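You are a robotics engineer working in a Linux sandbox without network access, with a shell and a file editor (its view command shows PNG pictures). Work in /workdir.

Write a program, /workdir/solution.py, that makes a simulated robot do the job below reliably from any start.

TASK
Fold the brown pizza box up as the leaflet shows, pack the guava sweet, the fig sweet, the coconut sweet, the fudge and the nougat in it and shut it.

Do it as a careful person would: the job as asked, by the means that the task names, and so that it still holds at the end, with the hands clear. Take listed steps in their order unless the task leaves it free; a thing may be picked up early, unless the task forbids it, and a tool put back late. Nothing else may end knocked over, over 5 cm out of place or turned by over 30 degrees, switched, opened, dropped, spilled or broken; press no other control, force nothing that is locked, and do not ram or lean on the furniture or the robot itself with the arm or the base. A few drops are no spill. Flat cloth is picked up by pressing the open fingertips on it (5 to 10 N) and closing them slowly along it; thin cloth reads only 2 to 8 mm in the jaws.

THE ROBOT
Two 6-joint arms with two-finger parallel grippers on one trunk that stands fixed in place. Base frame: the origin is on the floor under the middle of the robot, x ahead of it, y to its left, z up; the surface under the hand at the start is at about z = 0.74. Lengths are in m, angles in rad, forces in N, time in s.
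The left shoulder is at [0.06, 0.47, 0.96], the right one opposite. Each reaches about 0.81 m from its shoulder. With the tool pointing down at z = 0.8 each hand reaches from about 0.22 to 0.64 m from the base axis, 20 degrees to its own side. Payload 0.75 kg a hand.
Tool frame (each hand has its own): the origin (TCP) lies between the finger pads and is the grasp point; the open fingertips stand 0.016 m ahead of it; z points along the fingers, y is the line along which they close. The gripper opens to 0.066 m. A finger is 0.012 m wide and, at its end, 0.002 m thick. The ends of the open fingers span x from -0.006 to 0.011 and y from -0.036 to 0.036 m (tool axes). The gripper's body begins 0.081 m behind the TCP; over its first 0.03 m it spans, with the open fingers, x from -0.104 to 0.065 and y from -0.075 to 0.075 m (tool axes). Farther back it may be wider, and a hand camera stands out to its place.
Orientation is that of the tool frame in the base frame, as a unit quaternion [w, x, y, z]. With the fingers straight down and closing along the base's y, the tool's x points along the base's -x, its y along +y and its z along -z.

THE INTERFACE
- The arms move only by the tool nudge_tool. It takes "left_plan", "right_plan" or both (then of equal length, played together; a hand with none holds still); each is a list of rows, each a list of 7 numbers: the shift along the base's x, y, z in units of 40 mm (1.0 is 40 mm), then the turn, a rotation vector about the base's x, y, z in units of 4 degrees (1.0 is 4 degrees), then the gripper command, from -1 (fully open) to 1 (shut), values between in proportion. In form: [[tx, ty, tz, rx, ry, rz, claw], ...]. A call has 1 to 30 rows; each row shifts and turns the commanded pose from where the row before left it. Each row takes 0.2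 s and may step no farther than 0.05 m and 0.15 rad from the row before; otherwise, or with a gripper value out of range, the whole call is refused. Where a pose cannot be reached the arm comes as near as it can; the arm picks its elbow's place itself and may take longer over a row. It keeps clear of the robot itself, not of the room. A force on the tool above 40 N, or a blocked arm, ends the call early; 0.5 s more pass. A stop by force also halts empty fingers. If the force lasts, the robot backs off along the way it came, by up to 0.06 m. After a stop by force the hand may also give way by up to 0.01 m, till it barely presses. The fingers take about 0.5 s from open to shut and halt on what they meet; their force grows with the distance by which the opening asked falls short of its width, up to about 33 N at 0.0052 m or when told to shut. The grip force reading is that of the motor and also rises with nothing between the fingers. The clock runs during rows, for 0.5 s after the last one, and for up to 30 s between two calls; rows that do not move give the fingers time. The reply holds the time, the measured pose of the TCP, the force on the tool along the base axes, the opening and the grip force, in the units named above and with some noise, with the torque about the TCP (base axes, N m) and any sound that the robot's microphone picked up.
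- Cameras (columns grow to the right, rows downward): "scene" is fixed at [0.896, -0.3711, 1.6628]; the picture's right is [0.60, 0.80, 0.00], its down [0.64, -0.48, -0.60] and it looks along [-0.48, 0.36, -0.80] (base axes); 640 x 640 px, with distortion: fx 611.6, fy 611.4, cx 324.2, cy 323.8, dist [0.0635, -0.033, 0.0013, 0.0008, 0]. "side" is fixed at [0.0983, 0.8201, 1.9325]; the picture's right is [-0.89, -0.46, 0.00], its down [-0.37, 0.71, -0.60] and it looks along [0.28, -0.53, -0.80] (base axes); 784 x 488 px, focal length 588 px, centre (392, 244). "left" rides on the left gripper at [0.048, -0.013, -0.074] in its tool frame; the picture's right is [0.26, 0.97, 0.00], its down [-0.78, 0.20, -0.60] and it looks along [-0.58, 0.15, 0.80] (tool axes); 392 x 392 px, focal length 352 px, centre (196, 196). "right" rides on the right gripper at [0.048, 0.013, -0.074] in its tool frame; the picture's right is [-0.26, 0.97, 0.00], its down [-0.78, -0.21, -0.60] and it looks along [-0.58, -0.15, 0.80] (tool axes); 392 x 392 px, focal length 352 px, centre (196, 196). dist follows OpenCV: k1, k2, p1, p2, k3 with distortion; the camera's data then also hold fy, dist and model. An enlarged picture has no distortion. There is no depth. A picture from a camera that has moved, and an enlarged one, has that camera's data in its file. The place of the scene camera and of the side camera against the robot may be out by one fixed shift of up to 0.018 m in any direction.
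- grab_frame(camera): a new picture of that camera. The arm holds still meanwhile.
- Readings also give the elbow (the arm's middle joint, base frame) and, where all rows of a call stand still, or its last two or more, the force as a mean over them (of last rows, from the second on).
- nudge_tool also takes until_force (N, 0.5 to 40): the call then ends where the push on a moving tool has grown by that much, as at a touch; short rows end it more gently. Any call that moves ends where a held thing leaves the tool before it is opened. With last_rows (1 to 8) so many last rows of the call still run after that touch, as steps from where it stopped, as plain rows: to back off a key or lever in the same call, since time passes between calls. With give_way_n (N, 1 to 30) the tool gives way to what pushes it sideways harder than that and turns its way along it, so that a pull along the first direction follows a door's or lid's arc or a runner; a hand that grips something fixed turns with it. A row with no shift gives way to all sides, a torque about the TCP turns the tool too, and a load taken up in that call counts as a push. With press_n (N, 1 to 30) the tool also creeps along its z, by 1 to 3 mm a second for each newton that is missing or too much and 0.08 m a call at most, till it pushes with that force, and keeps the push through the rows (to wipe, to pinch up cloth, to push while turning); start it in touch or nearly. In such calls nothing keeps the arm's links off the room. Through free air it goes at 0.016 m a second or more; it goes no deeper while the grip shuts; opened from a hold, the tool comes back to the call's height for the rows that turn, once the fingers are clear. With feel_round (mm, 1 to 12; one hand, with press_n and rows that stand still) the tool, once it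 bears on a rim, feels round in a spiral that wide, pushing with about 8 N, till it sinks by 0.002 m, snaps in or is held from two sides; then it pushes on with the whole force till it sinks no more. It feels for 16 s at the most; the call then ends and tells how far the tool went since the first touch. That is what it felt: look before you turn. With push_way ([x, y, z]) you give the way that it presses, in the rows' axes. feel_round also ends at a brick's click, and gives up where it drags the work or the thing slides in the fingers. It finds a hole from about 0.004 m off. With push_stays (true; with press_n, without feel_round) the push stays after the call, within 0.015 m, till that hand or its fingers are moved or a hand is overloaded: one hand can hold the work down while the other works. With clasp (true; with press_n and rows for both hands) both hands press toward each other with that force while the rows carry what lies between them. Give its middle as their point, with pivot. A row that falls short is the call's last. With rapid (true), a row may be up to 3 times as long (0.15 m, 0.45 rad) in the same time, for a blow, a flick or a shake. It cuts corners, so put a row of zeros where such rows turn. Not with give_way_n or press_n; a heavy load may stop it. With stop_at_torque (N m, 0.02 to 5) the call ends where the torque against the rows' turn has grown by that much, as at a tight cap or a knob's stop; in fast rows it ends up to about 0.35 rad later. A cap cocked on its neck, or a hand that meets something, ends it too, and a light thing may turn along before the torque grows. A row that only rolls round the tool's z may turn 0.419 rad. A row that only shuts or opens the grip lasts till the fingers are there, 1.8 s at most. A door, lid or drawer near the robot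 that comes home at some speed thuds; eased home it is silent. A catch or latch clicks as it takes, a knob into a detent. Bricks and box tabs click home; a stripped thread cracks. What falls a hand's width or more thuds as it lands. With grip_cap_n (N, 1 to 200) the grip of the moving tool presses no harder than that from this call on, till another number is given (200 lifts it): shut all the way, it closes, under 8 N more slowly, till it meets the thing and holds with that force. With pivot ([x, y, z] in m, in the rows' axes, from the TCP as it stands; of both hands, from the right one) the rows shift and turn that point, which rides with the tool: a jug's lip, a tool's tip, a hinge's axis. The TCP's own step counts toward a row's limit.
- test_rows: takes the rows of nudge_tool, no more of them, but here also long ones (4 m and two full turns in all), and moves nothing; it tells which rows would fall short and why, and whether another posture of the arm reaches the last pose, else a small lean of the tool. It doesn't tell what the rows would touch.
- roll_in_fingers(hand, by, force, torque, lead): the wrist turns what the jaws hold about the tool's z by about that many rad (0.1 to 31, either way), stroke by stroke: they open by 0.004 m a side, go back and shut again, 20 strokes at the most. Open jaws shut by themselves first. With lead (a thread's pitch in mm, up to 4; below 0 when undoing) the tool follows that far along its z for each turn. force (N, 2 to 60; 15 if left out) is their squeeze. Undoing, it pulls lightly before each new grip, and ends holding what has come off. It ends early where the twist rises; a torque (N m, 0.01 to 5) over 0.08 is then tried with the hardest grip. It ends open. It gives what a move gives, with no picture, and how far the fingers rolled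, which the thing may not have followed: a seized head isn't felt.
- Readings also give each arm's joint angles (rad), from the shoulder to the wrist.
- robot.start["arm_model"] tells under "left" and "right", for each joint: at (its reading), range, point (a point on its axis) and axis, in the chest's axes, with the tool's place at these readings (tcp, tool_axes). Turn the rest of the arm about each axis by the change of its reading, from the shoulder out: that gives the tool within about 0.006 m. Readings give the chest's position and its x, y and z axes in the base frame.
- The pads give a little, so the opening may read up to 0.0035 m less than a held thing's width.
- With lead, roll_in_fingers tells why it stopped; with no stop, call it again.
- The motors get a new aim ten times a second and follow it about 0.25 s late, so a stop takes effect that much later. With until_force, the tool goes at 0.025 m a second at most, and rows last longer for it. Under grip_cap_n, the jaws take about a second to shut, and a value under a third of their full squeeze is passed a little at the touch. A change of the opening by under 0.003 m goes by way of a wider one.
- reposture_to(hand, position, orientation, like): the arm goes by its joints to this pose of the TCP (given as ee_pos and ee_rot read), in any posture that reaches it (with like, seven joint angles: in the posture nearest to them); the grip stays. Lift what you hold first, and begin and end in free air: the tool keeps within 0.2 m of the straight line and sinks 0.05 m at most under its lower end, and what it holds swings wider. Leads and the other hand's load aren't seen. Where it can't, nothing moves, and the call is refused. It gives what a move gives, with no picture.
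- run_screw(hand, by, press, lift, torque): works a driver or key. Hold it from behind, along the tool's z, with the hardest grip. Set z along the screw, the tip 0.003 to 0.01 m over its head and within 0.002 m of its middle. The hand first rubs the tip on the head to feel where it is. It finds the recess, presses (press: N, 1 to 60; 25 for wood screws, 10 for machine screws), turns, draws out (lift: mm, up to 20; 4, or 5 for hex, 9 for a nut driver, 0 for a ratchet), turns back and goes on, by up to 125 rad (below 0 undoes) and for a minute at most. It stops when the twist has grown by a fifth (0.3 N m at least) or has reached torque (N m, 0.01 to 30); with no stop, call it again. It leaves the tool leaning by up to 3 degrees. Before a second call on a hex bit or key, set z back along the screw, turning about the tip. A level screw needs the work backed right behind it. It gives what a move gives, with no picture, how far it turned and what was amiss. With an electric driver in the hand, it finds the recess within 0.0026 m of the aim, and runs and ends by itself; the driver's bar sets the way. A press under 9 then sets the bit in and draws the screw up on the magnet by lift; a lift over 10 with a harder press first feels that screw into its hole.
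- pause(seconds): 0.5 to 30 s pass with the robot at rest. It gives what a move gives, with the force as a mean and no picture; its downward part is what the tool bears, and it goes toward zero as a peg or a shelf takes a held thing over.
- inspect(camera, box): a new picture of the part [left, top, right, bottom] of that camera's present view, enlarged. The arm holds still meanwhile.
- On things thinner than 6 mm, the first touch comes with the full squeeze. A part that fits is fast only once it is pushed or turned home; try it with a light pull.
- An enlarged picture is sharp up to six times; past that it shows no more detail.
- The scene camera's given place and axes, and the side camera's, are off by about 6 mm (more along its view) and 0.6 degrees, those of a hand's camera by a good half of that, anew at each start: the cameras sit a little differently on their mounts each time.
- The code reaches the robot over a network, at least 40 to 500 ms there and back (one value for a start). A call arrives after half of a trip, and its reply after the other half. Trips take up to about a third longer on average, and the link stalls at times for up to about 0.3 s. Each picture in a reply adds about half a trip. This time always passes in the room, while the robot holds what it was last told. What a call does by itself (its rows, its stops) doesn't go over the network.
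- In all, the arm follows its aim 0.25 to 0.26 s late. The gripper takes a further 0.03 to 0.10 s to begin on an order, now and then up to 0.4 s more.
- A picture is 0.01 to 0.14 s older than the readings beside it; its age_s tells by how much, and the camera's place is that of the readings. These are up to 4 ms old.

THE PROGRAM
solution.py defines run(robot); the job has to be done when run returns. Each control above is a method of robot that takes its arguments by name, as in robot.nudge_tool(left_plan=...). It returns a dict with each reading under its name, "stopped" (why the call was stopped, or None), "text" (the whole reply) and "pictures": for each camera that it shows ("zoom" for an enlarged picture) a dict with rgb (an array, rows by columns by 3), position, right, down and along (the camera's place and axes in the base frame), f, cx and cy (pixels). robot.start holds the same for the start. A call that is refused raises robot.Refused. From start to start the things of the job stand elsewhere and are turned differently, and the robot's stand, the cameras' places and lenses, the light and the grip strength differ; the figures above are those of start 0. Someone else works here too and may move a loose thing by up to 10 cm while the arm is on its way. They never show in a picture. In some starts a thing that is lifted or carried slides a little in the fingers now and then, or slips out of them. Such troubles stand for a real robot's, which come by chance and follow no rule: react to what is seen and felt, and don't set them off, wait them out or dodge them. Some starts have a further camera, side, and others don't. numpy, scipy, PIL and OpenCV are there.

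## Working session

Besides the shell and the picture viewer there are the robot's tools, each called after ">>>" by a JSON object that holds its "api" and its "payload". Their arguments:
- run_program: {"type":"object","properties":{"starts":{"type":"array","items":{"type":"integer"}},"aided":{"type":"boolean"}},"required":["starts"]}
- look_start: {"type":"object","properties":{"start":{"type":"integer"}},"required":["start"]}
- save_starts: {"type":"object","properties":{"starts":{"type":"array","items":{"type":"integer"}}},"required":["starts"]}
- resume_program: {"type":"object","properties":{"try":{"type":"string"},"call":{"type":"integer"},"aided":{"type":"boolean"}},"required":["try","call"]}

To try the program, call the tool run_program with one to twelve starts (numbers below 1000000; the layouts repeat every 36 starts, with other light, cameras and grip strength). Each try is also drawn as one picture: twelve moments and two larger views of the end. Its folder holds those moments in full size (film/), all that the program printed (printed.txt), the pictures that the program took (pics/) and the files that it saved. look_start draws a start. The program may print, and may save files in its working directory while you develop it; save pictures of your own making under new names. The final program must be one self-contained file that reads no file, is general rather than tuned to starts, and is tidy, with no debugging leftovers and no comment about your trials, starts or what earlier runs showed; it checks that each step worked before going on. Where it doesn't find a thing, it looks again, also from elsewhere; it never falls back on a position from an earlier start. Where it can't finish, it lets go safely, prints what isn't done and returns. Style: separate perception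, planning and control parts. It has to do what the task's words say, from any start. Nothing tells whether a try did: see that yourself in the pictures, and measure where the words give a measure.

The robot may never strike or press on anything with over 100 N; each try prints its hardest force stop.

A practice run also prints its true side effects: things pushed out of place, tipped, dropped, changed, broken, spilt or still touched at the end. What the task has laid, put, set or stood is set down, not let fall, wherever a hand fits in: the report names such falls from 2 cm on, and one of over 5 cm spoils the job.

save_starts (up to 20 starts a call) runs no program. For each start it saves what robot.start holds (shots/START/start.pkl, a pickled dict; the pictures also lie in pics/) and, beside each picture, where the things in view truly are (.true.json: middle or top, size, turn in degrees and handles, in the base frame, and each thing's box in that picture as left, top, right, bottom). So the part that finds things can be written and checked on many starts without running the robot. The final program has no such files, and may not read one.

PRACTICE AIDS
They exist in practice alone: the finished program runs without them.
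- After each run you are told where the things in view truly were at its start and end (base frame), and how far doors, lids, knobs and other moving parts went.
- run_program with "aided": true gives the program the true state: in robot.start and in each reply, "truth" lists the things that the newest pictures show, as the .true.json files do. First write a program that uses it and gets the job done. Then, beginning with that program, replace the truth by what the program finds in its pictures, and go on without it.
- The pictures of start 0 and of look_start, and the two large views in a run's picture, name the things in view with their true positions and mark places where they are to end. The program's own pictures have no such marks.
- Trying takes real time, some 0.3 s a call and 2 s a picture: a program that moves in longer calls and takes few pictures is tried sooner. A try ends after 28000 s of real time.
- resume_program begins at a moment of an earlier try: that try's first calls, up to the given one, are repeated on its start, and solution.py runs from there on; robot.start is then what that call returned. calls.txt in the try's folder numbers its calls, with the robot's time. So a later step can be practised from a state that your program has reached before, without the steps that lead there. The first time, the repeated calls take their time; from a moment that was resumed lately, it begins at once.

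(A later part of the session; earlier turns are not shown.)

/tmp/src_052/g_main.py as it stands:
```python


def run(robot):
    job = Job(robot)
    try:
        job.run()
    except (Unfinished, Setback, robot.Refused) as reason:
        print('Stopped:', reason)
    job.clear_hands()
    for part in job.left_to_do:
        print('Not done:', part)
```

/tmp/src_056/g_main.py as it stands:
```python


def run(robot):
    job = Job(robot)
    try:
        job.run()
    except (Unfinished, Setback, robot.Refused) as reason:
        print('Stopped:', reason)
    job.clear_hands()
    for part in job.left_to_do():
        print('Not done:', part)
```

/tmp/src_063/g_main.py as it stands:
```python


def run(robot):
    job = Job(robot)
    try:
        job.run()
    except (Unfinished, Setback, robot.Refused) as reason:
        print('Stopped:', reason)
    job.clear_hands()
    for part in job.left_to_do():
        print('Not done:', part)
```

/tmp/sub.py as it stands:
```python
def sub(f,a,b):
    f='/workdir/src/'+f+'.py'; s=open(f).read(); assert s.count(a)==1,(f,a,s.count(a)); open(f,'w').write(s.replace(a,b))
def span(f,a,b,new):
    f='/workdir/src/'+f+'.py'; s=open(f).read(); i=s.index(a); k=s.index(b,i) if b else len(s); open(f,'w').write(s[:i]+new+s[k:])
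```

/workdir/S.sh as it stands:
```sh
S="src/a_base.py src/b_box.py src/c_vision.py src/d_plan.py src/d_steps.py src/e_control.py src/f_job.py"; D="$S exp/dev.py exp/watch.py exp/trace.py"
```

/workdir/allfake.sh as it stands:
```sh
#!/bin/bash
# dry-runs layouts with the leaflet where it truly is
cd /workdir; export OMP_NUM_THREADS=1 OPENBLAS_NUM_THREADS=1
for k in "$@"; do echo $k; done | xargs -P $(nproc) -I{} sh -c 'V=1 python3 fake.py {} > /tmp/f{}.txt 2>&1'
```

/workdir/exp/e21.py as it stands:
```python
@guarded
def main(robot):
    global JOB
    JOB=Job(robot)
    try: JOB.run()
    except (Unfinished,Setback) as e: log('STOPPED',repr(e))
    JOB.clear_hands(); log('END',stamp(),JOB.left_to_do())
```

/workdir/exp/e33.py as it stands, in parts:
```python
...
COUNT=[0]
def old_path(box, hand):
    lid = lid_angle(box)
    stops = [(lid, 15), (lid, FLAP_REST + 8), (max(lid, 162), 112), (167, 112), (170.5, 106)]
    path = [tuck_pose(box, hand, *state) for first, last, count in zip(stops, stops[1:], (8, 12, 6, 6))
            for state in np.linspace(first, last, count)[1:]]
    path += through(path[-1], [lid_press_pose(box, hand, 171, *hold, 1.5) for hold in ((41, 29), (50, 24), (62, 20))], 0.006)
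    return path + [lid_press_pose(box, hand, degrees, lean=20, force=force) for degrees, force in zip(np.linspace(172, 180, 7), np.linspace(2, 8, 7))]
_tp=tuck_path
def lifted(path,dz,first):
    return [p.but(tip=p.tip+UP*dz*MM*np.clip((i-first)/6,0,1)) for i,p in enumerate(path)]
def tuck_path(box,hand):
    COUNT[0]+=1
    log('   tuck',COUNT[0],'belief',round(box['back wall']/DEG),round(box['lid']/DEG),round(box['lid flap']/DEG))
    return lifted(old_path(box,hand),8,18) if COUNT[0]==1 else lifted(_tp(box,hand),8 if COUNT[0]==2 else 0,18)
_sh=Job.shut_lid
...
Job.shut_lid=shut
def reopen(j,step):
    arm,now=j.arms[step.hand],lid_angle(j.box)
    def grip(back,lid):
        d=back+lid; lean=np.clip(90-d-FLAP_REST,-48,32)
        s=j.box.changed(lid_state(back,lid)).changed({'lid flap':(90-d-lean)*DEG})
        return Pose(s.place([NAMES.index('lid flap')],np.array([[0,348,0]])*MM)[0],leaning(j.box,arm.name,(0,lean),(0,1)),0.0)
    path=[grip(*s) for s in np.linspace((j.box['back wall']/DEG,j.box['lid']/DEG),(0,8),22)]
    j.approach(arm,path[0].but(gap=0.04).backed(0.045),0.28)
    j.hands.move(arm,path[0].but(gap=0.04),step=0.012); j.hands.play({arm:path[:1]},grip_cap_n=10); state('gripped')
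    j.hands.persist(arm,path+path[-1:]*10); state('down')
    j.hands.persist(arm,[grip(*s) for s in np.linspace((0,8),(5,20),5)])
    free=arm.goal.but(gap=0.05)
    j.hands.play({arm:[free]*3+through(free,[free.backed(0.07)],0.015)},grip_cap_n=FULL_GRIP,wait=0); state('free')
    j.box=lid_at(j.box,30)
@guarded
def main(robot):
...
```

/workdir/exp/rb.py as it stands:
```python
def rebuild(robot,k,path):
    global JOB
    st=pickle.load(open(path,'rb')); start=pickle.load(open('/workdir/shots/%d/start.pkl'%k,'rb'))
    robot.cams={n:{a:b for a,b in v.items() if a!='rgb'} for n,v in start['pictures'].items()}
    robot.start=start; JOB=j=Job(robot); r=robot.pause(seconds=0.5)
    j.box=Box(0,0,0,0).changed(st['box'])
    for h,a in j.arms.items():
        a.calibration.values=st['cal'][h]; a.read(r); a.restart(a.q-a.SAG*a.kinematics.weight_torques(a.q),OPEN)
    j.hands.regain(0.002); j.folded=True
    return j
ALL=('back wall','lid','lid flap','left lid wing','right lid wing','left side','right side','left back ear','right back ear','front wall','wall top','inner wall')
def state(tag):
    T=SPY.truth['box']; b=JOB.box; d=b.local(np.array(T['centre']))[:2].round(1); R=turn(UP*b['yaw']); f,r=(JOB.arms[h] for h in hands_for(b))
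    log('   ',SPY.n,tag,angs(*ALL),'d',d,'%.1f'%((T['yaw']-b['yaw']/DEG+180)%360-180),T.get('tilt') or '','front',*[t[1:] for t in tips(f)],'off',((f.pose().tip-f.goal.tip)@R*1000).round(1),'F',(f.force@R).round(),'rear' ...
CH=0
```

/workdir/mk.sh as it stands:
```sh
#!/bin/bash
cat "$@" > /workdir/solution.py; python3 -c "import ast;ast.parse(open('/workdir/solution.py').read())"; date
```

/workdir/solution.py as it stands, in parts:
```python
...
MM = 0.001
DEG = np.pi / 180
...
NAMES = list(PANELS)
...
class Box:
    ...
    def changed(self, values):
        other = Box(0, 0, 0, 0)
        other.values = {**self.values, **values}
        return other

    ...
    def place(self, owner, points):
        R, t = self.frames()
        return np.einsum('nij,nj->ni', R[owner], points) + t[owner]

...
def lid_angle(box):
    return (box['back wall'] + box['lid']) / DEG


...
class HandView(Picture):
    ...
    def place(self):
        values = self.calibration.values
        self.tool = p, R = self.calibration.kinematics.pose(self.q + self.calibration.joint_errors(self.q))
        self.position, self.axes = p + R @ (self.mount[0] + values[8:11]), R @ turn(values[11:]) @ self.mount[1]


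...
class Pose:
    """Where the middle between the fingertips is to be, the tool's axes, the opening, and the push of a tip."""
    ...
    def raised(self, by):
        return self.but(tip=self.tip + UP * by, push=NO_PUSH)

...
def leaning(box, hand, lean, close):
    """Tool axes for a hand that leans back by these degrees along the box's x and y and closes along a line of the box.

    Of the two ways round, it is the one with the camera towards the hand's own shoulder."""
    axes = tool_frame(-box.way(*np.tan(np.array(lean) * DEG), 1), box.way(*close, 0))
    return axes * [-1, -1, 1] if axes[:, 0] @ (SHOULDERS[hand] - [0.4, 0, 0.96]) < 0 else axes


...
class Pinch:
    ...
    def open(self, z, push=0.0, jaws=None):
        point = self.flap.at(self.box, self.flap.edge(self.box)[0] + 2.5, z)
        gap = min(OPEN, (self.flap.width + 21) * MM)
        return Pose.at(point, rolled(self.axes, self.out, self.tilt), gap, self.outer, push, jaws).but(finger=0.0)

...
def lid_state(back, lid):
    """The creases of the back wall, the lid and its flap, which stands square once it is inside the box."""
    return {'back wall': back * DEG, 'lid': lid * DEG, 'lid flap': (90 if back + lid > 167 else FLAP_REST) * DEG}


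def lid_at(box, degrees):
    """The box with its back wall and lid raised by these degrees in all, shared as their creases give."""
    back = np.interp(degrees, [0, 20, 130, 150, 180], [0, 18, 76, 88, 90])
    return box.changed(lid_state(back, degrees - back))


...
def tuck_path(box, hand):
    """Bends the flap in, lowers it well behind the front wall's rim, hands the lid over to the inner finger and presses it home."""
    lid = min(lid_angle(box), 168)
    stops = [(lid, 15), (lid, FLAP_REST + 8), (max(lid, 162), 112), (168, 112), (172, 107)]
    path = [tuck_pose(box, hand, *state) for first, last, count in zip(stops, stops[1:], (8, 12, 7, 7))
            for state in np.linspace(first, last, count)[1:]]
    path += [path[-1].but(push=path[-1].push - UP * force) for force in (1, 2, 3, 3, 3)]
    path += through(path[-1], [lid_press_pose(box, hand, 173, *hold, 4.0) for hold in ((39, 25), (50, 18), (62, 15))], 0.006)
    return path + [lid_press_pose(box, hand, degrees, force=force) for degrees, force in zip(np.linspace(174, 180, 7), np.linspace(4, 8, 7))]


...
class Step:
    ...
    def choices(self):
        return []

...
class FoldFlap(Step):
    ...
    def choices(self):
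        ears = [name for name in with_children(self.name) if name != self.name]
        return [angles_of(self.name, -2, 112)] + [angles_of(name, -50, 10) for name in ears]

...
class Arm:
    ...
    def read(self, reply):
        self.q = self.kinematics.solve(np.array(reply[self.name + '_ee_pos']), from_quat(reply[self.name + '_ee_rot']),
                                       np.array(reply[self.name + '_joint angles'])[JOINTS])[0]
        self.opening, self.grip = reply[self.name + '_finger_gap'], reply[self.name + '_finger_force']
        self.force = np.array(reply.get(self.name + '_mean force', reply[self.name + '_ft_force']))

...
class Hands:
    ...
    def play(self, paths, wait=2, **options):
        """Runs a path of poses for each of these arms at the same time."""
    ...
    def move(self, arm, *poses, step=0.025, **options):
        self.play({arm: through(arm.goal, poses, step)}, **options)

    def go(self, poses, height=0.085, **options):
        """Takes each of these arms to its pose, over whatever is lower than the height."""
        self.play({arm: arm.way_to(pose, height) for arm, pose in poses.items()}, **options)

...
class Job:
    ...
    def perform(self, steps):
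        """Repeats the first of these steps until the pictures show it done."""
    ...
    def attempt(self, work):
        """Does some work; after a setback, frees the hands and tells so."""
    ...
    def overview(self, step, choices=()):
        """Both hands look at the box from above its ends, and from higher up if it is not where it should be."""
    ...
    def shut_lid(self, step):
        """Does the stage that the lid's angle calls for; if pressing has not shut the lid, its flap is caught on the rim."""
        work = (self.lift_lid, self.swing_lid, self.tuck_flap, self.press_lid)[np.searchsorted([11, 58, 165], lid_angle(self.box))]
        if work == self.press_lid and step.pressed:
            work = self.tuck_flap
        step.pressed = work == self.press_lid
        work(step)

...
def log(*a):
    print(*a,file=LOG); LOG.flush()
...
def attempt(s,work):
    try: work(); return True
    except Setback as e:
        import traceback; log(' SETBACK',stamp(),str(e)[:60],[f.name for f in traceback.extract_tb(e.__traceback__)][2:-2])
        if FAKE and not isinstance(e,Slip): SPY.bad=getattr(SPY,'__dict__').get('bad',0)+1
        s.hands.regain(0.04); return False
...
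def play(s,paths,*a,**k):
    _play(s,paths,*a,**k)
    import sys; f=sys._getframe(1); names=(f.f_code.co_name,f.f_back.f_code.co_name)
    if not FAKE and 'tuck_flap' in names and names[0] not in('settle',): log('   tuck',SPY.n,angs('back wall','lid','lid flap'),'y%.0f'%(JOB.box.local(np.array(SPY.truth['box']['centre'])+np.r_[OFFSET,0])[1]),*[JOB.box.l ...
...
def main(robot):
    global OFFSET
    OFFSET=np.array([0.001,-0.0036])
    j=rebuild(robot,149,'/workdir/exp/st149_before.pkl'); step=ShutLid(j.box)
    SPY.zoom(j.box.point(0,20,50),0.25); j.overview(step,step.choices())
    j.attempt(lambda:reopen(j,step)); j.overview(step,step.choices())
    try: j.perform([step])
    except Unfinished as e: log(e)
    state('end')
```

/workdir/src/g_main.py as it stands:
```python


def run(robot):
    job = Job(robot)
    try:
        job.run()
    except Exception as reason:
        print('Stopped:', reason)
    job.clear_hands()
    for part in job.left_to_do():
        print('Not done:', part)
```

```bash
cd /workdir; cut -c1-330 runs/065_start149/log.txt
```

```text
  LID seen #9 t1041 42/29/57/101/102 lid@ [163. 122.] at 374,19,181 err -1,2,-1 fl58
 ov #9 t1041 at 374,19,181 err -1,2,-1 sh0.56 BW 47(42) lid 25(29) LF 58(57)
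 SETBACK #9 t1041 out of reach ['reopen', 'approach', 'arrive']
  LID seen #16 t1050 42/29/57/101/102 lid@ [163. 122.] at 373,19,181 err -2,2,-1 fl58
 ov #16 t1050 at 373,19,181 err -2,2,-1 sh0.61 BW 47(42) lid 25(29) LF 58(57)
    16 before, belief 47 25 42/29/57/101/102/0/0/0/86/89/88/91 d [-0.6 -1.2] 0.9  front [-281.6  244.6] [-281.8  244.2] off [-0.2 -1.1  0.3] F [-1.  0. -1.] rear [371.5 241. ] [371.4 241.4] [-1. -0. -1.]
  LID hold_ #24 t1076 90/63/57/101/102 lid@ [16. 91.] at 373,19,181 err -2,2,-1 fl58
   tuck 1 belief 91 62 60
  LID tuck_ #32 t1100 52/51/50/101/102 lid@ [105. 130.] at 372,18,181 err -3,-0,-1 fl90
    32 after, pressed 0 52/51/50/101/102/90/90/87/87/89/88/92 d [-2.5 -3.6] 0.6  front [-100.3  183.5] [-158.8  161.9] off [-1.2  0.8  2.1] F [-1.  1. -3.] rear [285.6  36.8] [245.1  88.5] [-6. -1. -5.]
  LID seen #36 t1105 52/51/50/101/102 lid@ [108. 130.] at 374,21,181 err -1,3,-1 fl58
 ov #36 t1105 at 374,21,181 err -1,3,-1 sh0.64 BW 55(52) lid 46(51) LF 58(50)
    36 before, belief 55 46 52/51/50/101/102/90/90/87/87/89/88/92 d [-0.5 -0.9] 0.8  front [-276.7  245.4] [-277.   245.8] off [-1.1  0.8  1.5] F [-2.  1.  0.] rear [372.9 245.7] [373.5 245.7] [ 1. -0. -1.]
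  LID hold_ #41 t1126 84/65/50/101/102 lid@ [21. 97.] at 374,21,181 err -4,-2,-1 fl58
   tuck 2 belief 85 64 55
   ajar at 374,25,182 err -4,2,0 BW 85(83) lid 64(66) LF 55(50) sh0.54
  LID tuck_ #51 t1152 88/93/86/101/102 lid@ [ 8. 49.] at 374,25,182 err -3,1,-1 fl90
    51 after, pressed 0 88/93/86/101/102/90/90/89/89/89/87/92 d [-1.7 -2.5] 1.0  front [-86.8 184.7] [-146.5  168.6] off [-2.1 -1.7  0.3] F [-1.  1. -3.] rear [198.4  51.7] [158.  103.4] [-4. -3. -5.]
  LID seen #55 t1157 88/93/86/101/102 lid@ [10. 49.] at 374,28,182 err -3,3,-1 fl90
 ov #55 t1157 at 374,28,182 err -3,3,-1 sh0.69 BW 82(88) lid 95(93) LF 90(86)
MARK Shut lid 55
    55 end 88/93/86/101/102/90/90/89/89/89/87/92 d [-2.2 -0.4] 0.9  front [-277.1  244.1] [-277.1  244.3] off [-1.6  1.6  0.2] F [-2. -0.  0.] rear [373.1 247.4] [372.8 247.1] [ 3.  0. -1.]
```

```bash
cd /workdir; python3 - <<'EOF'
s=open('exp/e33.py').read()
i=s.index('def reopen'); k=s.index('@guarded')
s=s[:i]+'''def reopen(j,step):
    arm=j.arms[step.hand]; b0,l0=j.box['back wall']/DEG,j.box['lid']/DEG
    def at(back,lid,h):
        s=j.box.changed(lid_state(back,lid))
        return Pose(s.place([NAMES.index('lid')],np.array([[0,312,h]])*MM)[0],leaning(j.box,arm.name,(0,0),(1,0)),0.0)
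    path=[at(*s) for s in np.linspace((b0,l0,48),(0,30,16),14)]+[at(*s) for s in np.linspace((0,30,16),(0,0,3),8)]
    j.hands.go({arm:path[0].raised(0.05)},0.28); j.hands.move(arm,path[0],step=0.012)
    j.hands.play({arm:path+path[-1:]*8}); state('down')
    j.hands.move(arm,at(0,20,20),at(10,30,50),at(10,30,50).raised(0.08),step=0.02); state('free')
    j.box=lid_at(j.box,25)
'''+s[k:]
s=s.replace("lifted(old_path(box,hand),8,18) if COUNT[0]==1 else lifted(_tp(box,hand),8 if COUNT[0]==2 else 0,18)","lifted(old_path(box,hand),4.5,18) if COUNT[0]==1 else _tp(box,hand)")
open('exp/e34.py','w').write(s)
EOF
. ./S.sh; ./mk.sh $D exp/rb.py exp/e34.py; python3 -m py_compile solution.py
```

```text
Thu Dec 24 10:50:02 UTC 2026
```

>>> {"api": "resume_program", "payload": {"try": "056_start149", "call": 493, "aided": true}}

```text
start 149: the program ran to its end; ended at 1067 s after 18 calls; force stops 0; side effects: none; picture: runs/066_start149/film.png
truly, at the start (base frame, m): brown pizza box middle [0.42, 0.145, 0.741], turned 171.0 degrees; guava sweet middle [0.487, 0.506, 0.753], turned 39.0 degrees; brown pizza box inside top [0.42, 0.143, 0.743], turned 171.0 degrees; fig sweet middle [0.573, 0.326, 0.754], turned 175.0 degrees; coconut sweet middle [0.626, 0.254, 0.751], turned -77.0 degrees; fudge middle [0.572, -0.115, 0.752], turned -159.0 degrees; nougat middle [0.431, -0.278, 0.752], turned -150.0 degrees; brown pizza box inner wall middle [0.447, 0.318, 0.741], turned to 0.0 degrees (shut 90.0, open 0.0); brown pizza box lid middle [0.385, -0.089, 0.741], turned to 0.0 degrees (shut 90.0, open 0.0); brown pizza box wall top middle [0.443, 0.292, 0.741], turned to -0.0 degrees (shut 90.0, open 0.0); brown pizza box right lid wing middle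 [0.28, -0.076, 0.741], turned to 0.0 degrees (shut 90.0, open 0.0); brown pizza box front wall middle [0.438, 0.265, 0.741], turned to -0.0 degrees (shut 90.0, open 0.0); brown pizza box back wall middle [0.402, 0.026, 0.741], turned to -0.0 degrees (shut 90.0, open 0.0); brown pizza box right back ear middle [0.288, 0.043, 0.741], turned to 0.0 degrees (shut 90.0, open 0.0); brown pizza box left front ear middle [0.553, 0.249, 0.741], turned to -0.0 degrees (shut 90.0, open 0.0); brown pizza box lid flap middle [0.369, -0.198, 0.741], turned to 0.0 degrees (shut 90.0, open 0.0)
truly, at the end (base frame, m): brown pizza box middle [0.374, 0.02, 0.741], turned -178.0 degrees; guava sweet middle [0.33, 0.061, 0.756], turned 1.0 degrees; brown pizza box inside top [0.374, 0.018, 0.743], turned -178.0 degrees; fig sweet middle [0.413, 0.063, 0.757], turned -178.0 degrees; coconut sweet middle [0.377, 0.015, 0.754], turned 1.0 degrees; fudge middle [0.419, -0.032, 0.755], turned -178.0 degrees; nougat middle [0.332, -0.037, 0.755], turned -178.0 degrees; brown pizza box lid flap middle [0.384, -0.317, 0.774], turned to 54.9 degrees (shut 90.0, open 0.0); brown pizza box right lid wing middle [0.298, -0.22, 0.768], turned to 101.6 degrees (shut 90.0, open 0.0); brown pizza box wall top middle [0.371, 0.113, 0.79], turned to 87.7 degrees (shut 90.0, open 0.0); brown pizza box lid middle [0.381, -0.216, 0.749], turned to 5.0 degrees (shut 90.0, open 0.0); brown pizza box left lid wing middle [0.464, -0.215, 0.768], turned to 100.8 degrees (shut 90.0, open 0.0); brown pizza box right front ear middle [0.309, 0.112, 0.765], turned to 89.6 degrees (shut 90.0, open 0.0); brown pizza box front wall middle [0.371, 0.117, 0.766], turned to 89.4 degrees (shut 90.0, open 0.0); brown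 pizza box inner wall middle [0.371, 0.11, 0.766], turned to 91.4 degrees (shut 90.0, open 0.0); brown pizza box right back ear middle [0.312, -0.077, 0.765], turned to 86.5 degrees (shut 90.0, open 0.0)
truly, parts that move: brown pizza box inner wall turns from 90 (shut) to 0 (open) degrees: 0 at the start, 0 to 91.4 on the way, 91.4 at the end; brown pizza box lid turns from 90 (shut) to 0 (open) degrees: 0 at the start, 0 to 29.4 on the way, 5 at the end; brown pizza box wall top turns from 90 (shut) to 0 (open) degrees: -0 at the start, -0 to 87.7 on the way, 87.7 at the end; brown pizza box right lid wing turns from 90 (shut) to 0 (open) degrees: 0 at the start, 0 to 101.6 on the way, 101.6 at the end; brown pizza box front wall turns from 90 (shut) to 0 (open) degrees: -0 at the start, -0 to 89.4 on the way, 89.4 at the end; brown pizza box back wall turns from 90 (shut) to 0 (open) degrees: -0 at the start, -0 to 42.2 on the way, 0 at the end; brown pizza box right back ear turns from 90 (shut) to 0 (open) degrees: 0 at the start, 0 to 86.5 on the way, 86.5 at the end; brown pizza box left front ear turns from 90 (shut) to 0 (open) degrees: -0 at the start, -0 to -0 on the way, -0 at the end
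```

```bash
cd /workdir; cut -c1-300 $(ls -d runs/*_start149 | tail -1)/log.txt
```

```text
  LID seen #9 t1041 42/29/57/101/102 lid@ [163. 122.] at 374,19,181 err -1,2,-1 fl58
 ov #9 t1041 at 374,19,181 err -1,2,-1 sh0.57 BW 50(42) lid 21(29) LF 58(57)
    13 down 0/1/55/101/102/90/90/87/86/89/88/91 d [ 0.2 -1.2] 0.8  front [-280.1  243.6] [-279.8  243.6] off [ 0.3  0.1 -0.5] F [-0.  0. -1.] rear [312.6   4.2] [312.6   4.2] [-1. -1. -1.]
    14 free 0/5/55/101/102/90/90/87/86/89/88/91 d [ 0.2 -1.2] 0.8  front [-280.   243.5] [-279.7  243.7] off [-0.1  0.2 -0.5] F [-1.  1. -0.] rear [240.1 235.5] [240.1 235.5] [ 2.  2. -2.]
  LID seen #18 t1063 0/5/55/101/102 lid@ [237.  10.] at 374,17,181 err -1,1,-1 fl56
 ov #18 t1063 at 374,17,181 err -1,1,-1 sh0.68 BW 0(0) lid 4(5) LF 56(55)
CRASH AttributeError("'NoneType' object has no attribute 'place_for'") [('g', 2344), ('perform', 1710), ('attempt', 2379), ('<lambda>', 1710), ('make_ready', 1820)]
```

```bash
cd /workdir; python3 - <<'EOF'
s=open('exp/e34.py').read()
s=s.replace("def reopen(j,step):","Job.make_ready=lambda *a:None\ndef reopen(j,step,last):")
s=s.replace("(0,0,3),8)]","(0,last,3),8)]").replace("j.hands.move(arm,at(0,20,20),at(10,30,50)","j.hands.move(arm,at(0,last+15,20),at(10,30,50)")
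s=s.replace("    j.attempt(lambda:reopen(j,step)); j.overview(step,step.choices())\n","""    j.attempt(lambda:reopen(j,step,19)); j.overview(step,step.choices())
    j.attempt(lambda:j.shut_lid(step)); j.overview(step,step.choices())
    if 58<lid_angle(j.box)<110: j.attempt(lambda:reopen(j,step,0)); j.box=lid_at(j.box,4)
""")
open('exp/e34.py','w').write(s)
EOF
. ./S.sh; ./mk.sh $D exp/rb.py exp/e34.py; python3 -m py_compile solution.py
```

```text
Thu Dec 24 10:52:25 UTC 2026
```

>>> {"api": "resume_program", "payload": {"try": "056_start149", "call": 493, "aided": true}}

```text
start 149: the program ran to its end; ended at 1315 s after 111 calls; force stops 0; side effects: none; picture: runs/067_start149/film.png
truly, at the start (base frame, m): brown pizza box middle [0.42, 0.145, 0.741], turned 171.0 degrees; guava sweet middle [0.487, 0.506, 0.753], turned 39.0 degrees; brown pizza box inside top [0.42, 0.143, 0.743], turned 171.0 degrees; fig sweet middle [0.573, 0.326, 0.754], turned 175.0 degrees; coconut sweet middle [0.626, 0.254, 0.751], turned -77.0 degrees; fudge middle [0.572, -0.115, 0.752], turned -159.0 degrees; nougat middle [0.431, -0.278, 0.752], turned -150.0 degrees; brown pizza box inner wall middle [0.447, 0.318, 0.741], turned to 0.0 degrees (shut 90.0, open 0.0); brown pizza box lid middle [0.385, -0.089, 0.741], turned to 0.0 degrees (shut 90.0, open 0.0); brown pizza box wall top middle [0.443, 0.292, 0.741], turned to -0.0 degrees (shut 90.0, open 0.0); brown pizza box right lid wing middle [0.28, -0.076, 0.741], turned to 0.0 degrees (shut 90.0, open 0.0); brown pizza box front wall middle [0.438, 0.265, 0.741], turned to -0.0 degrees (shut 90.0, open 0.0); brown pizza box back wall middle [0.402, 0.026, 0.741], turned to -0.0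 degrees (shut 90.0, open 0.0); brown pizza box right back ear middle [0.288, 0.043, 0.741], turned to 0.0 degrees (shut 90.0, open 0.0); brown pizza box left front ear middle [0.553, 0.249, 0.741], turned to -0.0 degrees (shut 90.0, open 0.0); brown pizza box lid flap middle [0.369, -0.198, 0.741], turned to 0.0 degrees (shut 90.0, open 0.0)
truly, at the end (base frame, m): brown pizza box middle [0.374, 0.05, 0.741], turned -178.0 degrees; guava sweet middle [0.33, 0.089, 0.756], turned 2.0 degrees; brown pizza box inside top [0.374, 0.048, 0.743], turned -178.0 degrees; fig sweet middle [0.413, 0.091, 0.757], turned -178.0 degrees; coconut sweet middle [0.377, 0.043, 0.754], turned 2.0 degrees; fudge middle [0.42, -0.004, 0.755], turned -178.0 degrees; nougat middle [0.333, -0.01, 0.755], turned -177.0 degrees; brown pizza box wall top middle [0.37, 0.143, 0.789], turned to 94.9 degrees (shut 90.0, open 0.0); brown pizza box front wall middle [0.37, 0.146, 0.766], turned to 89.4 degrees (shut 90.0, open 0.0); brown pizza box inner wall middle [0.37, 0.139, 0.765], turned to 84.3 degrees (shut 90.0, open 0.0); brown pizza box lid flap middle [0.371, 0.135, 0.763], turned to 85.2 degrees (shut 90.0, open 0.0); brown pizza box right back ear middle [0.313, -0.046, 0.765], turned to 89.4 degrees (shut 90.0, open 0.0); brown pizza box back wall middle [0.378, -0.048, 0.766], turned to 87.6 degrees (shut 90.0, open 0.0); brown pizza box lid middle [0.374, 0.043, 0.786], turned to 94.5 degrees (shut 90.0, open 0.0); brown pizza box right side middle [0.283, 0.046, 0.766], turned to 90.0 degrees (shut 90.0, open 0.0); brown pizza box right lid wing middle [0.291, 0.042, 0.768], turned to 101.2 degrees (shut 90.0, open 0.0)
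truly, parts that move: brown pizza box inner wall turns from 90 (shut) to 0 (open) degrees: 0 at the start, 0 to 91.8 on the way, 84.3 at the end; brown pizza box lid turns from 90 (shut) to 0 (open) degrees: 0 at the start, 0 to 94.5 on the way, 94.5 at the end; brown pizza box wall top turns from 90 (shut) to 0 (open) degrees: -0 at the start, -0 to 94.9 on the way, 94.9 at the end; brown pizza box right lid wing turns from 90 (shut) to 0 (open) degrees: 0 at the start, 0 to 101.6 on the way, 101.2 at the end; brown pizza box front wall turns from 90 (shut) to 0 (open) degrees: -0 at the start, -0 to 90.5 on the way, 89.4 at the end; brown pizza box back wall turns from 90 (shut) to 0 (open) degrees: -0 at the start, -0 to 90.5 on the way, 87.6 at the end; brown pizza box right back ear turns from 90 (shut) to 0 (open) degrees: 0 at the start, 0 to 90 on the way, 89.4 at the end; brown pizza box left front ear turns from 90 (shut) to 0 (open) degrees: -0 at the start, -0 to -0 on the way, -0 at the end
```

```bash
cd /workdir; cut -c1-260 $(ls -d runs/*_start149 | tail -1)/log.txt
```

```text
  LID seen #9 t1041 42/29/57/101/102 lid@ [163. 122.] at 374,19,181 err -1,2,-1 fl58
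 ov #9 t1041 at 374,19,181 err -1,2,-1 sh0.58 BW 47(42) lid 25(29) LF 58(57)
    13 down 3/16/55/101/102/90/90/87/86/89/88/91 d [-0.2 -1.2] 0.7  front [-280.4  244.1] [-280.1  244.2] off [ 0.1 -0.1  0.1] F [-1.  0. -1.] rear [302.3  59. ] [302.3  59. ] [ 4.  1. -1.]
    14 free 2/16/55/101/102/90/90/87/86/89/88/91 d [-0.2 -1.2] 0.7  front [-280.4  244.2] [-280.1  244.3] off [ 0.1 -0.1  0.2] F [ 0.  0. -1.] rear [239.8 237. ] [239.8 237. ] [-3. -1.  2.]
  LID seen #18 t1063 2/16/55/101/102 lid@ [233.  34.] at 374,18,181 err -1,2,-1 fl58
 ov #18 t1063 at 374,18,181 err -1,2,-1 sh0.60 BW 0(2) lid 20(16) LF 58(55)
    18 before, belief 0 20 2/16/55/101/102/90/90/87/86/89/88/91 d [ 0.1 -1.6] 0.9  front [-280.9  244.1] [-281.2  244.1] off [ 0.5 -0.1  0.1] F [ 1. -0. -1.] rear [369.5 244.2] [369.9 244.1] [-1. -0. -1.]
  LID swing #27 t1092 2/30/55/101/102 lid@ [172. 116.] at 374,18,181 err -1,2,-1 fl58
    27 after, pressed 0 2/30/55/101/102/90/90/87/86/89/88/91 d [ 0.1 -1.6] 0.9  front [-99.3  32.6] [-99.3  32.6] off [-0.6 -0.1  1.6] F [-0.  0.  0.] rear [213.6 201.8] [213.6 201.8] [ 1. -1. -5.]
  LID seen #31 t1097 37/30/55/101/102 lid@ [173. 116.] at 373,19,181 err -2,3,-1 fl58
 ov #31 t1097 at 373,19,181 err -2,3,-1 sh0.62 BW 35(37) lid 35(30) LF 58(55)
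    35 down 0/0/54/101/102/90/90/87/86/89/88/91 d [-0.8 -1.1] 1.0  front [-279.7  244. ] [-279.6  244.4] off [0.6 0.4 0.2] F [-1.  0.  0.] rear [313.2   3.9] [313.2   3.9] [-2. -0. -0.]
    36 free 0/5/54/101/102/90/90/87/86/89/88/91 d [-0.8 -1.1] 1.0  front [-279.7  244. ] [-279.6  244.4] off [0.6 0.4 0.2] F [-1. -0.  0.] rear [239.2 236. ] [239.2 236. ] [ 2.  2. -2.]
    36 before, belief 4 0 0/5/54/101/102/90/90/87/86/89/88/91 d [-0.8 -1.1] 1.0  front [-279.7  244. ] [-279.6  244.4] off [0.6 0.4 0.2] F [-1. -0.  0.] rear [239.2 236. ] [239.2 236. ] [ 2.  2. -2.]
  LID lift_ #45 t1139 9/13/57/101/102 lid@ [230.  44.] at 374,12,181 err -1,1,-1 fl58
    45 after, pressed 0 9/13/57/101/102/90/90/87/86/89/88/91 d [-0.3 -2.8] 0.9  front [-286.4  244.2] [-286.2  244.8] off [0.7 0.5 0.5] F [-0. -0. -1.] rear [332.1 154.8] [291.9 159. ] [ 0. -1. -4.]
  LID seen #49 t1144 9/13/57/101/102 lid@ [230.  44.] at 375,13,181 err -0,1,-1 fl59
 ov #49 t1144 at 375,13,181 err -0,1,-1 sh0.69 BW 11(9) lid 11(13) LF 59(57)
    49 before, belief 11 11 9/13/57/101/102/90/90/87/86/89/88/91 d [ 0.7 -2.3] 0.9  front [-281.1  244.2] [-280.7  244.1] off [ 0.6 -0.7  0.1] F [-2.  2.  1.] rear [370.4 242.8] [370.9 243. ] [-4. -1.  3.]
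  LID swing #57 t1172 9/27/57/101/102 lid@ [174. 116.] at 375,13,181 err -0,1,-1 fl58
    57 after, pressed 0 9/27/57/101/102/90/90/87/86/89/88/91 d [ 0.7 -2.3] 0.9  front [-98.8  32.4] [-98.8  32.4] off [-0.9  0.3  1.4] F [-0.  1. -1.] rear [209.3 210. ] [209.3 210. ] [ 2.  0. -4.]
  LID seen #61 t1177 38/27/57/101/102 lid@ [176. 116.] at 374,14,181 err -1,2,-1 fl59
 ov #61 t1177 at 374,14,181 err -1,2,-1 sh0.60 BW 40(38) lid 25(27) LF 59(57)
    61 before, belief 40 25 38/27/57/101/102/90/90/87/86/89/88/91 d [-0.  -1.1] 0.8  front [-280.2  244.9] [-280.1  244.8] off [-1.1 -0.6  0.8] F [-2.  1.  2.] rear [371.  243.1] [371.5 243.2] [ 1.  0. -2.]
  LID hold_ #69 t1203 90/63/57/101/102 lid@ [17. 92.] at 374,14,181 err -1,2,-1 fl58
   tuck 1 belief 91 62 58
  LID tuck_ #79 t1230 52/51/51/101/102 lid@ [104. 130.] at 372,14,181 err -3,-1,-1 fl90
    79 after, pressed 0 52/51/51/101/102/90/90/87/87/89/88/92 d [-2.3 -4.3] 0.7  front [-100.8  179.8] [-158.5  158.3] off [0.3 0.8 2. ] F [ 0.  2. -4.] rear [304.3  31.7] [263.9  83.3] [-5.  0. -4.]
  LID seen #83 t1236 52/51/51/101/102 lid@ [108. 130.] at 374,17,181 err -1,3,-1 fl58
 ov #83 t1236 at 374,17,181 err -1,3,-1 sh0.65 BW 55(52) lid 46(51) LF 58(51)
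    83 before, belief 55 46 52/51/51/101/102/90/90/87/87/89/88/92 d [-0.5 -0.8] 1.0  front [-276.4  244.2] [-276.9  244.4] off [0.  0.3 0.2] F [-2.  0.  0.] rear [372.4 245. ] [372.9 244.8] [-1. -0. -1.]
  LID hold_ #90 t1259 87/62/51/101/102 lid@ [20. 98.] at 374,17,181 err -2,-1,-1 fl58
   tuck 2 belief 85 64 50
   ajar at 373,20,182 err -3,2,-0 BW 85(87) lid 64(62) LF 50(51) sh0.64
  LID tuck_ #99 t1284 87/87/90/100/101 lid@ [-18.  60.] at 373,20,182 err -2,-26,-0 fl90
    99 after, pressed 0 87/87/90/100/101/90/90/89/89/89/95/84 d [ -1.7 -29.7] 0.2  front [-85.9 179.6] [-145.1  163.2] off [-2.9  0.   3. ] F [-1.  1. -3.] rear [195.8  50.8] [155.6 102.6] [-5. -4. -4.]
  LID seen #103 t1289 87/87/90/100/101 lid@ [10. 60.] at 374,48,181 err -1,2,-1 fl90
 ov #103 t1289 at 374,48,181 err -1,2,-1 sh0.69 BW 88(87) lid 86(87) LF 90(90)
    103 before, belief 88 86 87/87/90/100/101/90/90/89/89/89/95/84 d [-0.5 -1.7] 0.5  front [-252.   247.1] [-252.2  247.5] off [-0.   0.3  3.3] F [1. 0. 0.] rear [397.6 244.7] [397.9 244.7] [-3. -0.  1.]
  LID press #107 t1307 87/94/85/100/101 lid@ [ 9. 47.] at 374,48,181 err -1,2,-1 fl90
    107 after, pressed 1 87/94/85/100/101/90/90/89/89/89/95/84 d [-0.5 -1.7] 0.5  front [-53.5  92.2] [-113.7   75.6] off [-1.5  1.   1. ] F [ 2. -1. -5.] rear [369.3 243.8] [369.6 243.9] [-1. -0.  0.]
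  LID seen #111 t1312 88/94/85/100/101 lid@ [10. 47.] at 370,49,182 err -5,3,0 fl90
 ov #111 t1312 at 370,49,182 err -5,3,0 sh0.59 BW 82(88) lid 96(94) LF 90(85)
MARK Shut lid 111
    111 end 88/94/85/100/101/90/90/89/89/89/95/84 d [-4.4 -0.9] -0.5  front [-280.5  247.7] [-279.3  248.2] off [-1.5  0.7  3.9] F [ 1.  0. -1.] rear [369.7 243.9] [368.9 244. ] [-1. -2.  0.]
```

```bash
cd /workdir; python3 - <<'EOF'
exec(open('/tmp/sub.py').read())
sub('d_plan',"for hold in ((39, 25), (50, 18), (62, 15))]","for hold in ((34, 24), (38, 12), (50, 11), (62, 15))]")
sub('d_plan','''    """Bends the flap in, lowers it well behind the front wall's rim, hands the lid over to the inner finger and presses it home."""''','''    """Bends the flap in, lowers it well behind the front wall's rim and hands the lid over to the inner finger, which presses it home.

    The hand straightens before it opens, so that the outer finger clears the rim."""''')
s=open('exp/e34.py').read()
s=s.replace("lifted(old_path(box,hand),4.5,18) if COUNT[0]==1 else _tp(box,hand)","lifted(_tp(box,hand),-3,18)")
i=s.index("    j.attempt(lambda:reopen(j,step,19))"); k=s.index("    try: j.perform")
s=s[:i]+s[k:]
s=s.replace("    try: j.perform([step])\n    except Unfinished as e: log(e)\n","    j.attempt(lambda:j.shut_lid(step))\n")
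open('exp/e35.py','w').write(s)
EOF
. ./S.sh; ./mk.sh $D exp/e21.py; (LEAF=0.62 timeout 100 ./allfake.sh 11 >/dev/null 2>&1; true) ; tail -4 /tmp/f11.txt | cut -c1-200; ./mk.sh $D exp/rb.py exp/e35.py; python3 -m py_compile solution.py
```

```text
ajar at 374,20,180 BW 88(0) lid 68(0) LF 58(0) sh0.80
MARK Shut lid 245
END #246 t729 []
time 729.1999999999996 calls 246
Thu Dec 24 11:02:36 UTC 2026
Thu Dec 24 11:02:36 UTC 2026
```

>>> {"api": "resume_program", "payload": {"try": "056_start149", "call": 493, "aided": true}}

```text
start 149: the program ran to its end; ended at 1096 s after 28 calls; force stops 0; side effects: none; picture: runs/068_start149/film.png
truly, at the start (base frame, m): brown pizza box middle [0.42, 0.145, 0.741], turned 171.0 degrees; guava sweet middle [0.487, 0.506, 0.753], turned 39.0 degrees; brown pizza box inside top [0.42, 0.143, 0.743], turned 171.0 degrees; fig sweet middle [0.573, 0.326, 0.754], turned 175.0 degrees; coconut sweet middle [0.626, 0.254, 0.751], turned -77.0 degrees; fudge middle [0.572, -0.115, 0.752], turned -159.0 degrees; nougat middle [0.431, -0.278, 0.752], turned -150.0 degrees; brown pizza box inner wall middle [0.447, 0.318, 0.741], turned to 0.0 degrees (shut 90.0, open 0.0); brown pizza box lid middle [0.385, -0.089, 0.741], turned to 0.0 degrees (shut 90.0, open 0.0); brown pizza box wall top middle [0.443, 0.292, 0.741], turned to -0.0 degrees (shut 90.0, open 0.0); brown pizza box right lid wing middle [0.28, -0.076, 0.741], turned to 0.0 degrees (shut 90.0, open 0.0); brown pizza box front wall middle [0.438, 0.265, 0.741], turned to -0.0 degrees (shut 90.0, open 0.0); brown pizza box back wall middle [0.402, 0.026, 0.741], turned to -0.0 degrees (shut 90.0, open 0.0); brown pizza box right back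 ear middle [0.288, 0.043, 0.741], turned to 0.0 degrees (shut 90.0, open 0.0); brown pizza box left front ear middle [0.553, 0.249, 0.741], turned to -0.0 degrees (shut 90.0, open 0.0); brown pizza box lid flap middle [0.369, -0.198, 0.741], turned to 0.0 degrees (shut 90.0, open 0.0)
truly, at the end (base frame, m): brown pizza box middle [0.372, 0.03, 0.741], turned -178.0 degrees; guava sweet middle [0.328, 0.072, 0.756], turned 1.0 degrees; brown pizza box inside top [0.372, 0.029, 0.743], turned -178.0 degrees; fig sweet middle [0.411, 0.074, 0.757], turned -178.0 degrees; coconut sweet middle [0.375, 0.026, 0.754], turned 2.0 degrees; fudge middle [0.418, -0.022, 0.755], turned -178.0 degrees; nougat middle [0.331, -0.028, 0.755], turned -178.0 degrees; brown pizza box wall top middle [0.369, 0.124, 0.79], turned to 87.7 degrees (shut 90.0, open 0.0); brown pizza box front wall middle [0.368, 0.127, 0.766], turned to 89.4 degrees (shut 90.0, open 0.0); brown pizza box inner wall middle [0.369, 0.12, 0.766], turned to 91.4 degrees (shut 90.0, open 0.0); brown pizza box lid flap middle [0.369, 0.115, 0.763], turned to 85.2 degrees (shut 90.0, open 0.0); brown pizza box lid middle [0.372, 0.023, 0.786], turned to 94.5 degrees (shut 90.0, open 0.0); brown pizza box back wall middle [0.376, -0.067, 0.766], turned to 87.6 degrees (shut 90.0, open 0.0); brown pizza box left back ear middle [0.44, -0.061, 0.765], turned to 89.4 degrees (shut 90.0, open 0.0); brown pizza box right back ear middle [0.311, -0.066, 0.765], turned to 89.4 degrees (shut 90.0, open 0.0); brown pizza box left lid wing middle [0.456, 0.029, 0.768], turned to 100.6 degrees (shut 90.0, open 0.0)
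truly, parts that move: brown pizza box inner wall turns from 90 (shut) to 0 (open) degrees: 0 at the start, 0 to 91.4 on the way, 91.4 at the end; brown pizza box lid turns from 90 (shut) to 0 (open) degrees: 0 at the start, 0 to 94.6 on the way, 94.5 at the end; brown pizza box wall top turns from 90 (shut) to 0 (open) degrees: -0 at the start, -0 to 87.7 on the way, 87.7 at the end; brown pizza box right lid wing turns from 90 (shut) to 0 (open) degrees: 0 at the start, 0 to 101.6 on the way, 101.3 at the end; brown pizza box front wall turns from 90 (shut) to 0 (open) degrees: -0 at the start, -0 to 89.4 on the way, 89.4 at the end; brown pizza box back wall turns from 90 (shut) to 0 (open) degrees: -0 at the start, -0 to 90.5 on the way, 87.6 at the end; brown pizza box right back ear turns from 90 (shut) to 0 (open) degrees: 0 at the start, 0 to 90 on the way, 89.4 at the end; brown pizza box left front ear turns from 90 (shut) to 0 (open) degrees: -0 at the start, -0 to -0 on the way, -0 at the end
```

```bash
cd /workdir; cut -c1-260 $(ls -d runs/*_start149 | tail -1)/log.txt; . ./S.sh; ./mk.sh $S src/g_main.py; python3 -m py_compile solution.py; python3 /tmp/unused.py; diff /tmp/solution_063.py solution.py
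```

```text
  LID seen #9 t1041 42/29/57/101/102 lid@ [163. 122.] at 374,19,181 err -1,2,-1 fl58
 ov #9 t1041 at 374,19,181 err -1,2,-1 sh0.57 BW 46(42) lid 25(29) LF 58(57)
    9 before, belief 46 25 42/29/57/101/102/0/0/0/86/89/88/91 d [-0.3 -1.3] 0.8  front [-279.7  242.8] [-279.6  242.8] off [ 0.5  0.4 -1.2] F [ 1.  1. -2.] rear [371.1 242.3] [371.1 242.6] [-0. -0. -2.]
  LID hold_ #17 t1066 90/67/57/101/102 lid@ [14. 86.] at 374,19,181 err -1,2,-1 fl58
   tuck 1 belief 91 66 60
   ajar at 371,18,181 err -4,2,-1 BW 91(90) lid 66(66) LF 60(57) sh0.60
  LID tuck_ #28 t1096 88/94/85/101/101 lid@ [-1. 47.] at 371,18,181 err -2,-8,-1 fl90
    28 after, pressed 0 88/94/85/101/101/90/90/89/89/89/88/91 d [ -0.8 -11.8] 0.7  front [-91.1 173.8] [-151.1  158.1] off [ 0.1 -0.8  0.4] F [-1.  2. -3.] rear [285.8  35.6] [245.3  87.3] [-6.  0. -5.]
    28 end 88/94/85/101/101/90/90/89/89/89/88/91 d [ -0.8 -11.8] 0.7  front [-91.1 173.8] [-151.1  158.1] off [ 0.1 -0.8  0.4] F [-1.  2. -3.] rear [285.8  35.6] [245.3  87.3] [-6.  0. -5.]
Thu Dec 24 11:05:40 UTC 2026
unused arg to_check_again box 1141
152 2277
698c698
<         for order, doubt in (((0, 1, 2), 0), ((0, 2, 1), 0.06), ((1, 2, 0), 0.08)):
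---
>         for order, doubt in (((0, 1, 2), 0), ((0, 2, 1), 0.06), ((1, 2, 0), 0.08)) if showing else ():
919c919
<     return {'back wall': back * DEG, 'lid': lid * DEG, 'lid flap': (90 if back + lid > 172 else FLAP_REST) * DEG}
---
>     return {'back wall': back * DEG, 'lid': lid * DEG, 'lid flap': (90 if back + lid > 167 else FLAP_REST) * DEG}
940,942c940,948
<     """The shut fingers push the lid up and over from behind; they rub towards its end, which draws the back wall upright."""
<     return [against(lid_at(box, degrees), 'lid', (0, np.interp(degrees, [20, 45, 150], [316, 298, 308])),
<                     leaning(box, hand, (0, np.interp(degrees, [15, 40], [38, 45])), (1, 0)), force=1.0) for degrees in angles]
---
>     """The shut fingers push the lid up and over from behind, allowing for a back wall that lags behind the lid.
> 
>     They rub only towards the lid's end, which draws the back wall upright; rubbing the other way would press it flat."""
>     lag, path = max(lid_at(box, lid_angle(box))['back wall'] - box['back wall'], 0), []
>     for degrees in angles:
>         back = max(lid_at(box, degrees)['back wall'] - lag * np.interp(degrees, [60, 150], [1, 0]), 0) / DEG
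>         spot, lean = np.interp(degrees, [7, 13, 18, 150], [318, 308, 294, 305]), np.interp(degrees, [15, 40], [38, 45])
>         path.append(against(box.changed(lid_state(back, degrees - back)), 'lid', (0, spot), leaning(box, hand, (0, lean), (1, 0)), force=1.0))
>     return path
981c987
< def lid_press_pose(box, hand, lid=180, gap=62, lean=20, force=8.0):
---
> def lid_press_pose(box, hand, lid=180, gap=62, lean=15, force=8.0):
988,991c994,999
<     """Bends the flap in, lowers it behind the front wall, hands the lid over to the inner finger and presses it home."""
<     lid = lid_angle(box)
<     stops = [(lid, 15), (lid, FLAP_REST + 8), (max(lid, 162), 112), (167, 112), (170.5, 106)]
<     path = [tuck_pose(box, hand, *state) for first, last, count in zip(stops, stops[1:], (8, 12, 6, 6))
---
>     """Bends the flap in, lowers it well behind the front wall's rim and hands the lid over to the inner finger, which presses it home.
> 
>     The hand straightens before it opens, so that the outer finger clears the rim."""
>     lid = min(lid_angle(box), 168)
>     stops = [(lid, 15), (lid, FLAP_REST + 8), (max(lid, 162), 112), (168, 112), (172, 107)]
>     path = [tuck_pose(box, hand, *state) for first, last, count in zip(stops, stops[1:], (8, 12, 7, 7))
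993,994c1001,1003
<     path += through(path[-1], [lid_press_pose(box, hand, 171, *hold, 1.5) for hold in ((41, 29), (50, 24), (62, 20))], 0.006)
<     return path + [lid_press_pose(box, hand, degrees, force=force) for degrees, force in zip(np.linspace(172, 180, 7), np.linspace(2, 8, 7))]
---
>     path += [path[-1].but(push=path[-1].push - UP * force) for force in (1, 2, 3, 3, 3)]
>     path += through(path[-1], [lid_press_pose(box, hand, 173, *hold, 4.0) for hold in ((34, 24), (38, 12), (50, 11), (62, 15))], 0.006)
>     return path + [lid_press_pose(box, hand, degrees, force=force) for degrees, force in zip(np.linspace(174, 180, 7), np.linspace(4, 8, 7))]
1282a1292
>         self.pressed = False
1291c1301
<         return [[lid_state(back, total - back) for back in (84, 90) for total in range(144, 167, 2)], angles_of('lid flap', 50, 80, 5)]
---
>         return [[lid_state(back, total - back) for back in (84, 90) for total in range(144, 171, 2)], angles_of('lid flap', 50, 90, 5)]
2098,2099c2108,2113
<         stage = np.searchsorted([11, 58, 165], lid_angle(self.box))
<         (self.lift_lid, self.swing_lid, self.tuck_flap, self.press_lid)[stage](step)
---
>         """Does the stage that the lid's angle calls for; if pressing has not shut the lid, its flap is caught on the rim."""
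>         work = (self.lift_lid, self.swing_lid, self.tuck_flap, self.press_lid)[np.searchsorted([11, 58, 165], lid_angle(self.box))]
>         if work == self.press_lid and step.pressed:
>             work = self.tuck_flap
>         step.pressed = work == self.press_lid
>         work(step)
2258c2272
<     except (Unfinished, Setback, robot.Refused) as reason:
---
>     except Exception as reason:
```

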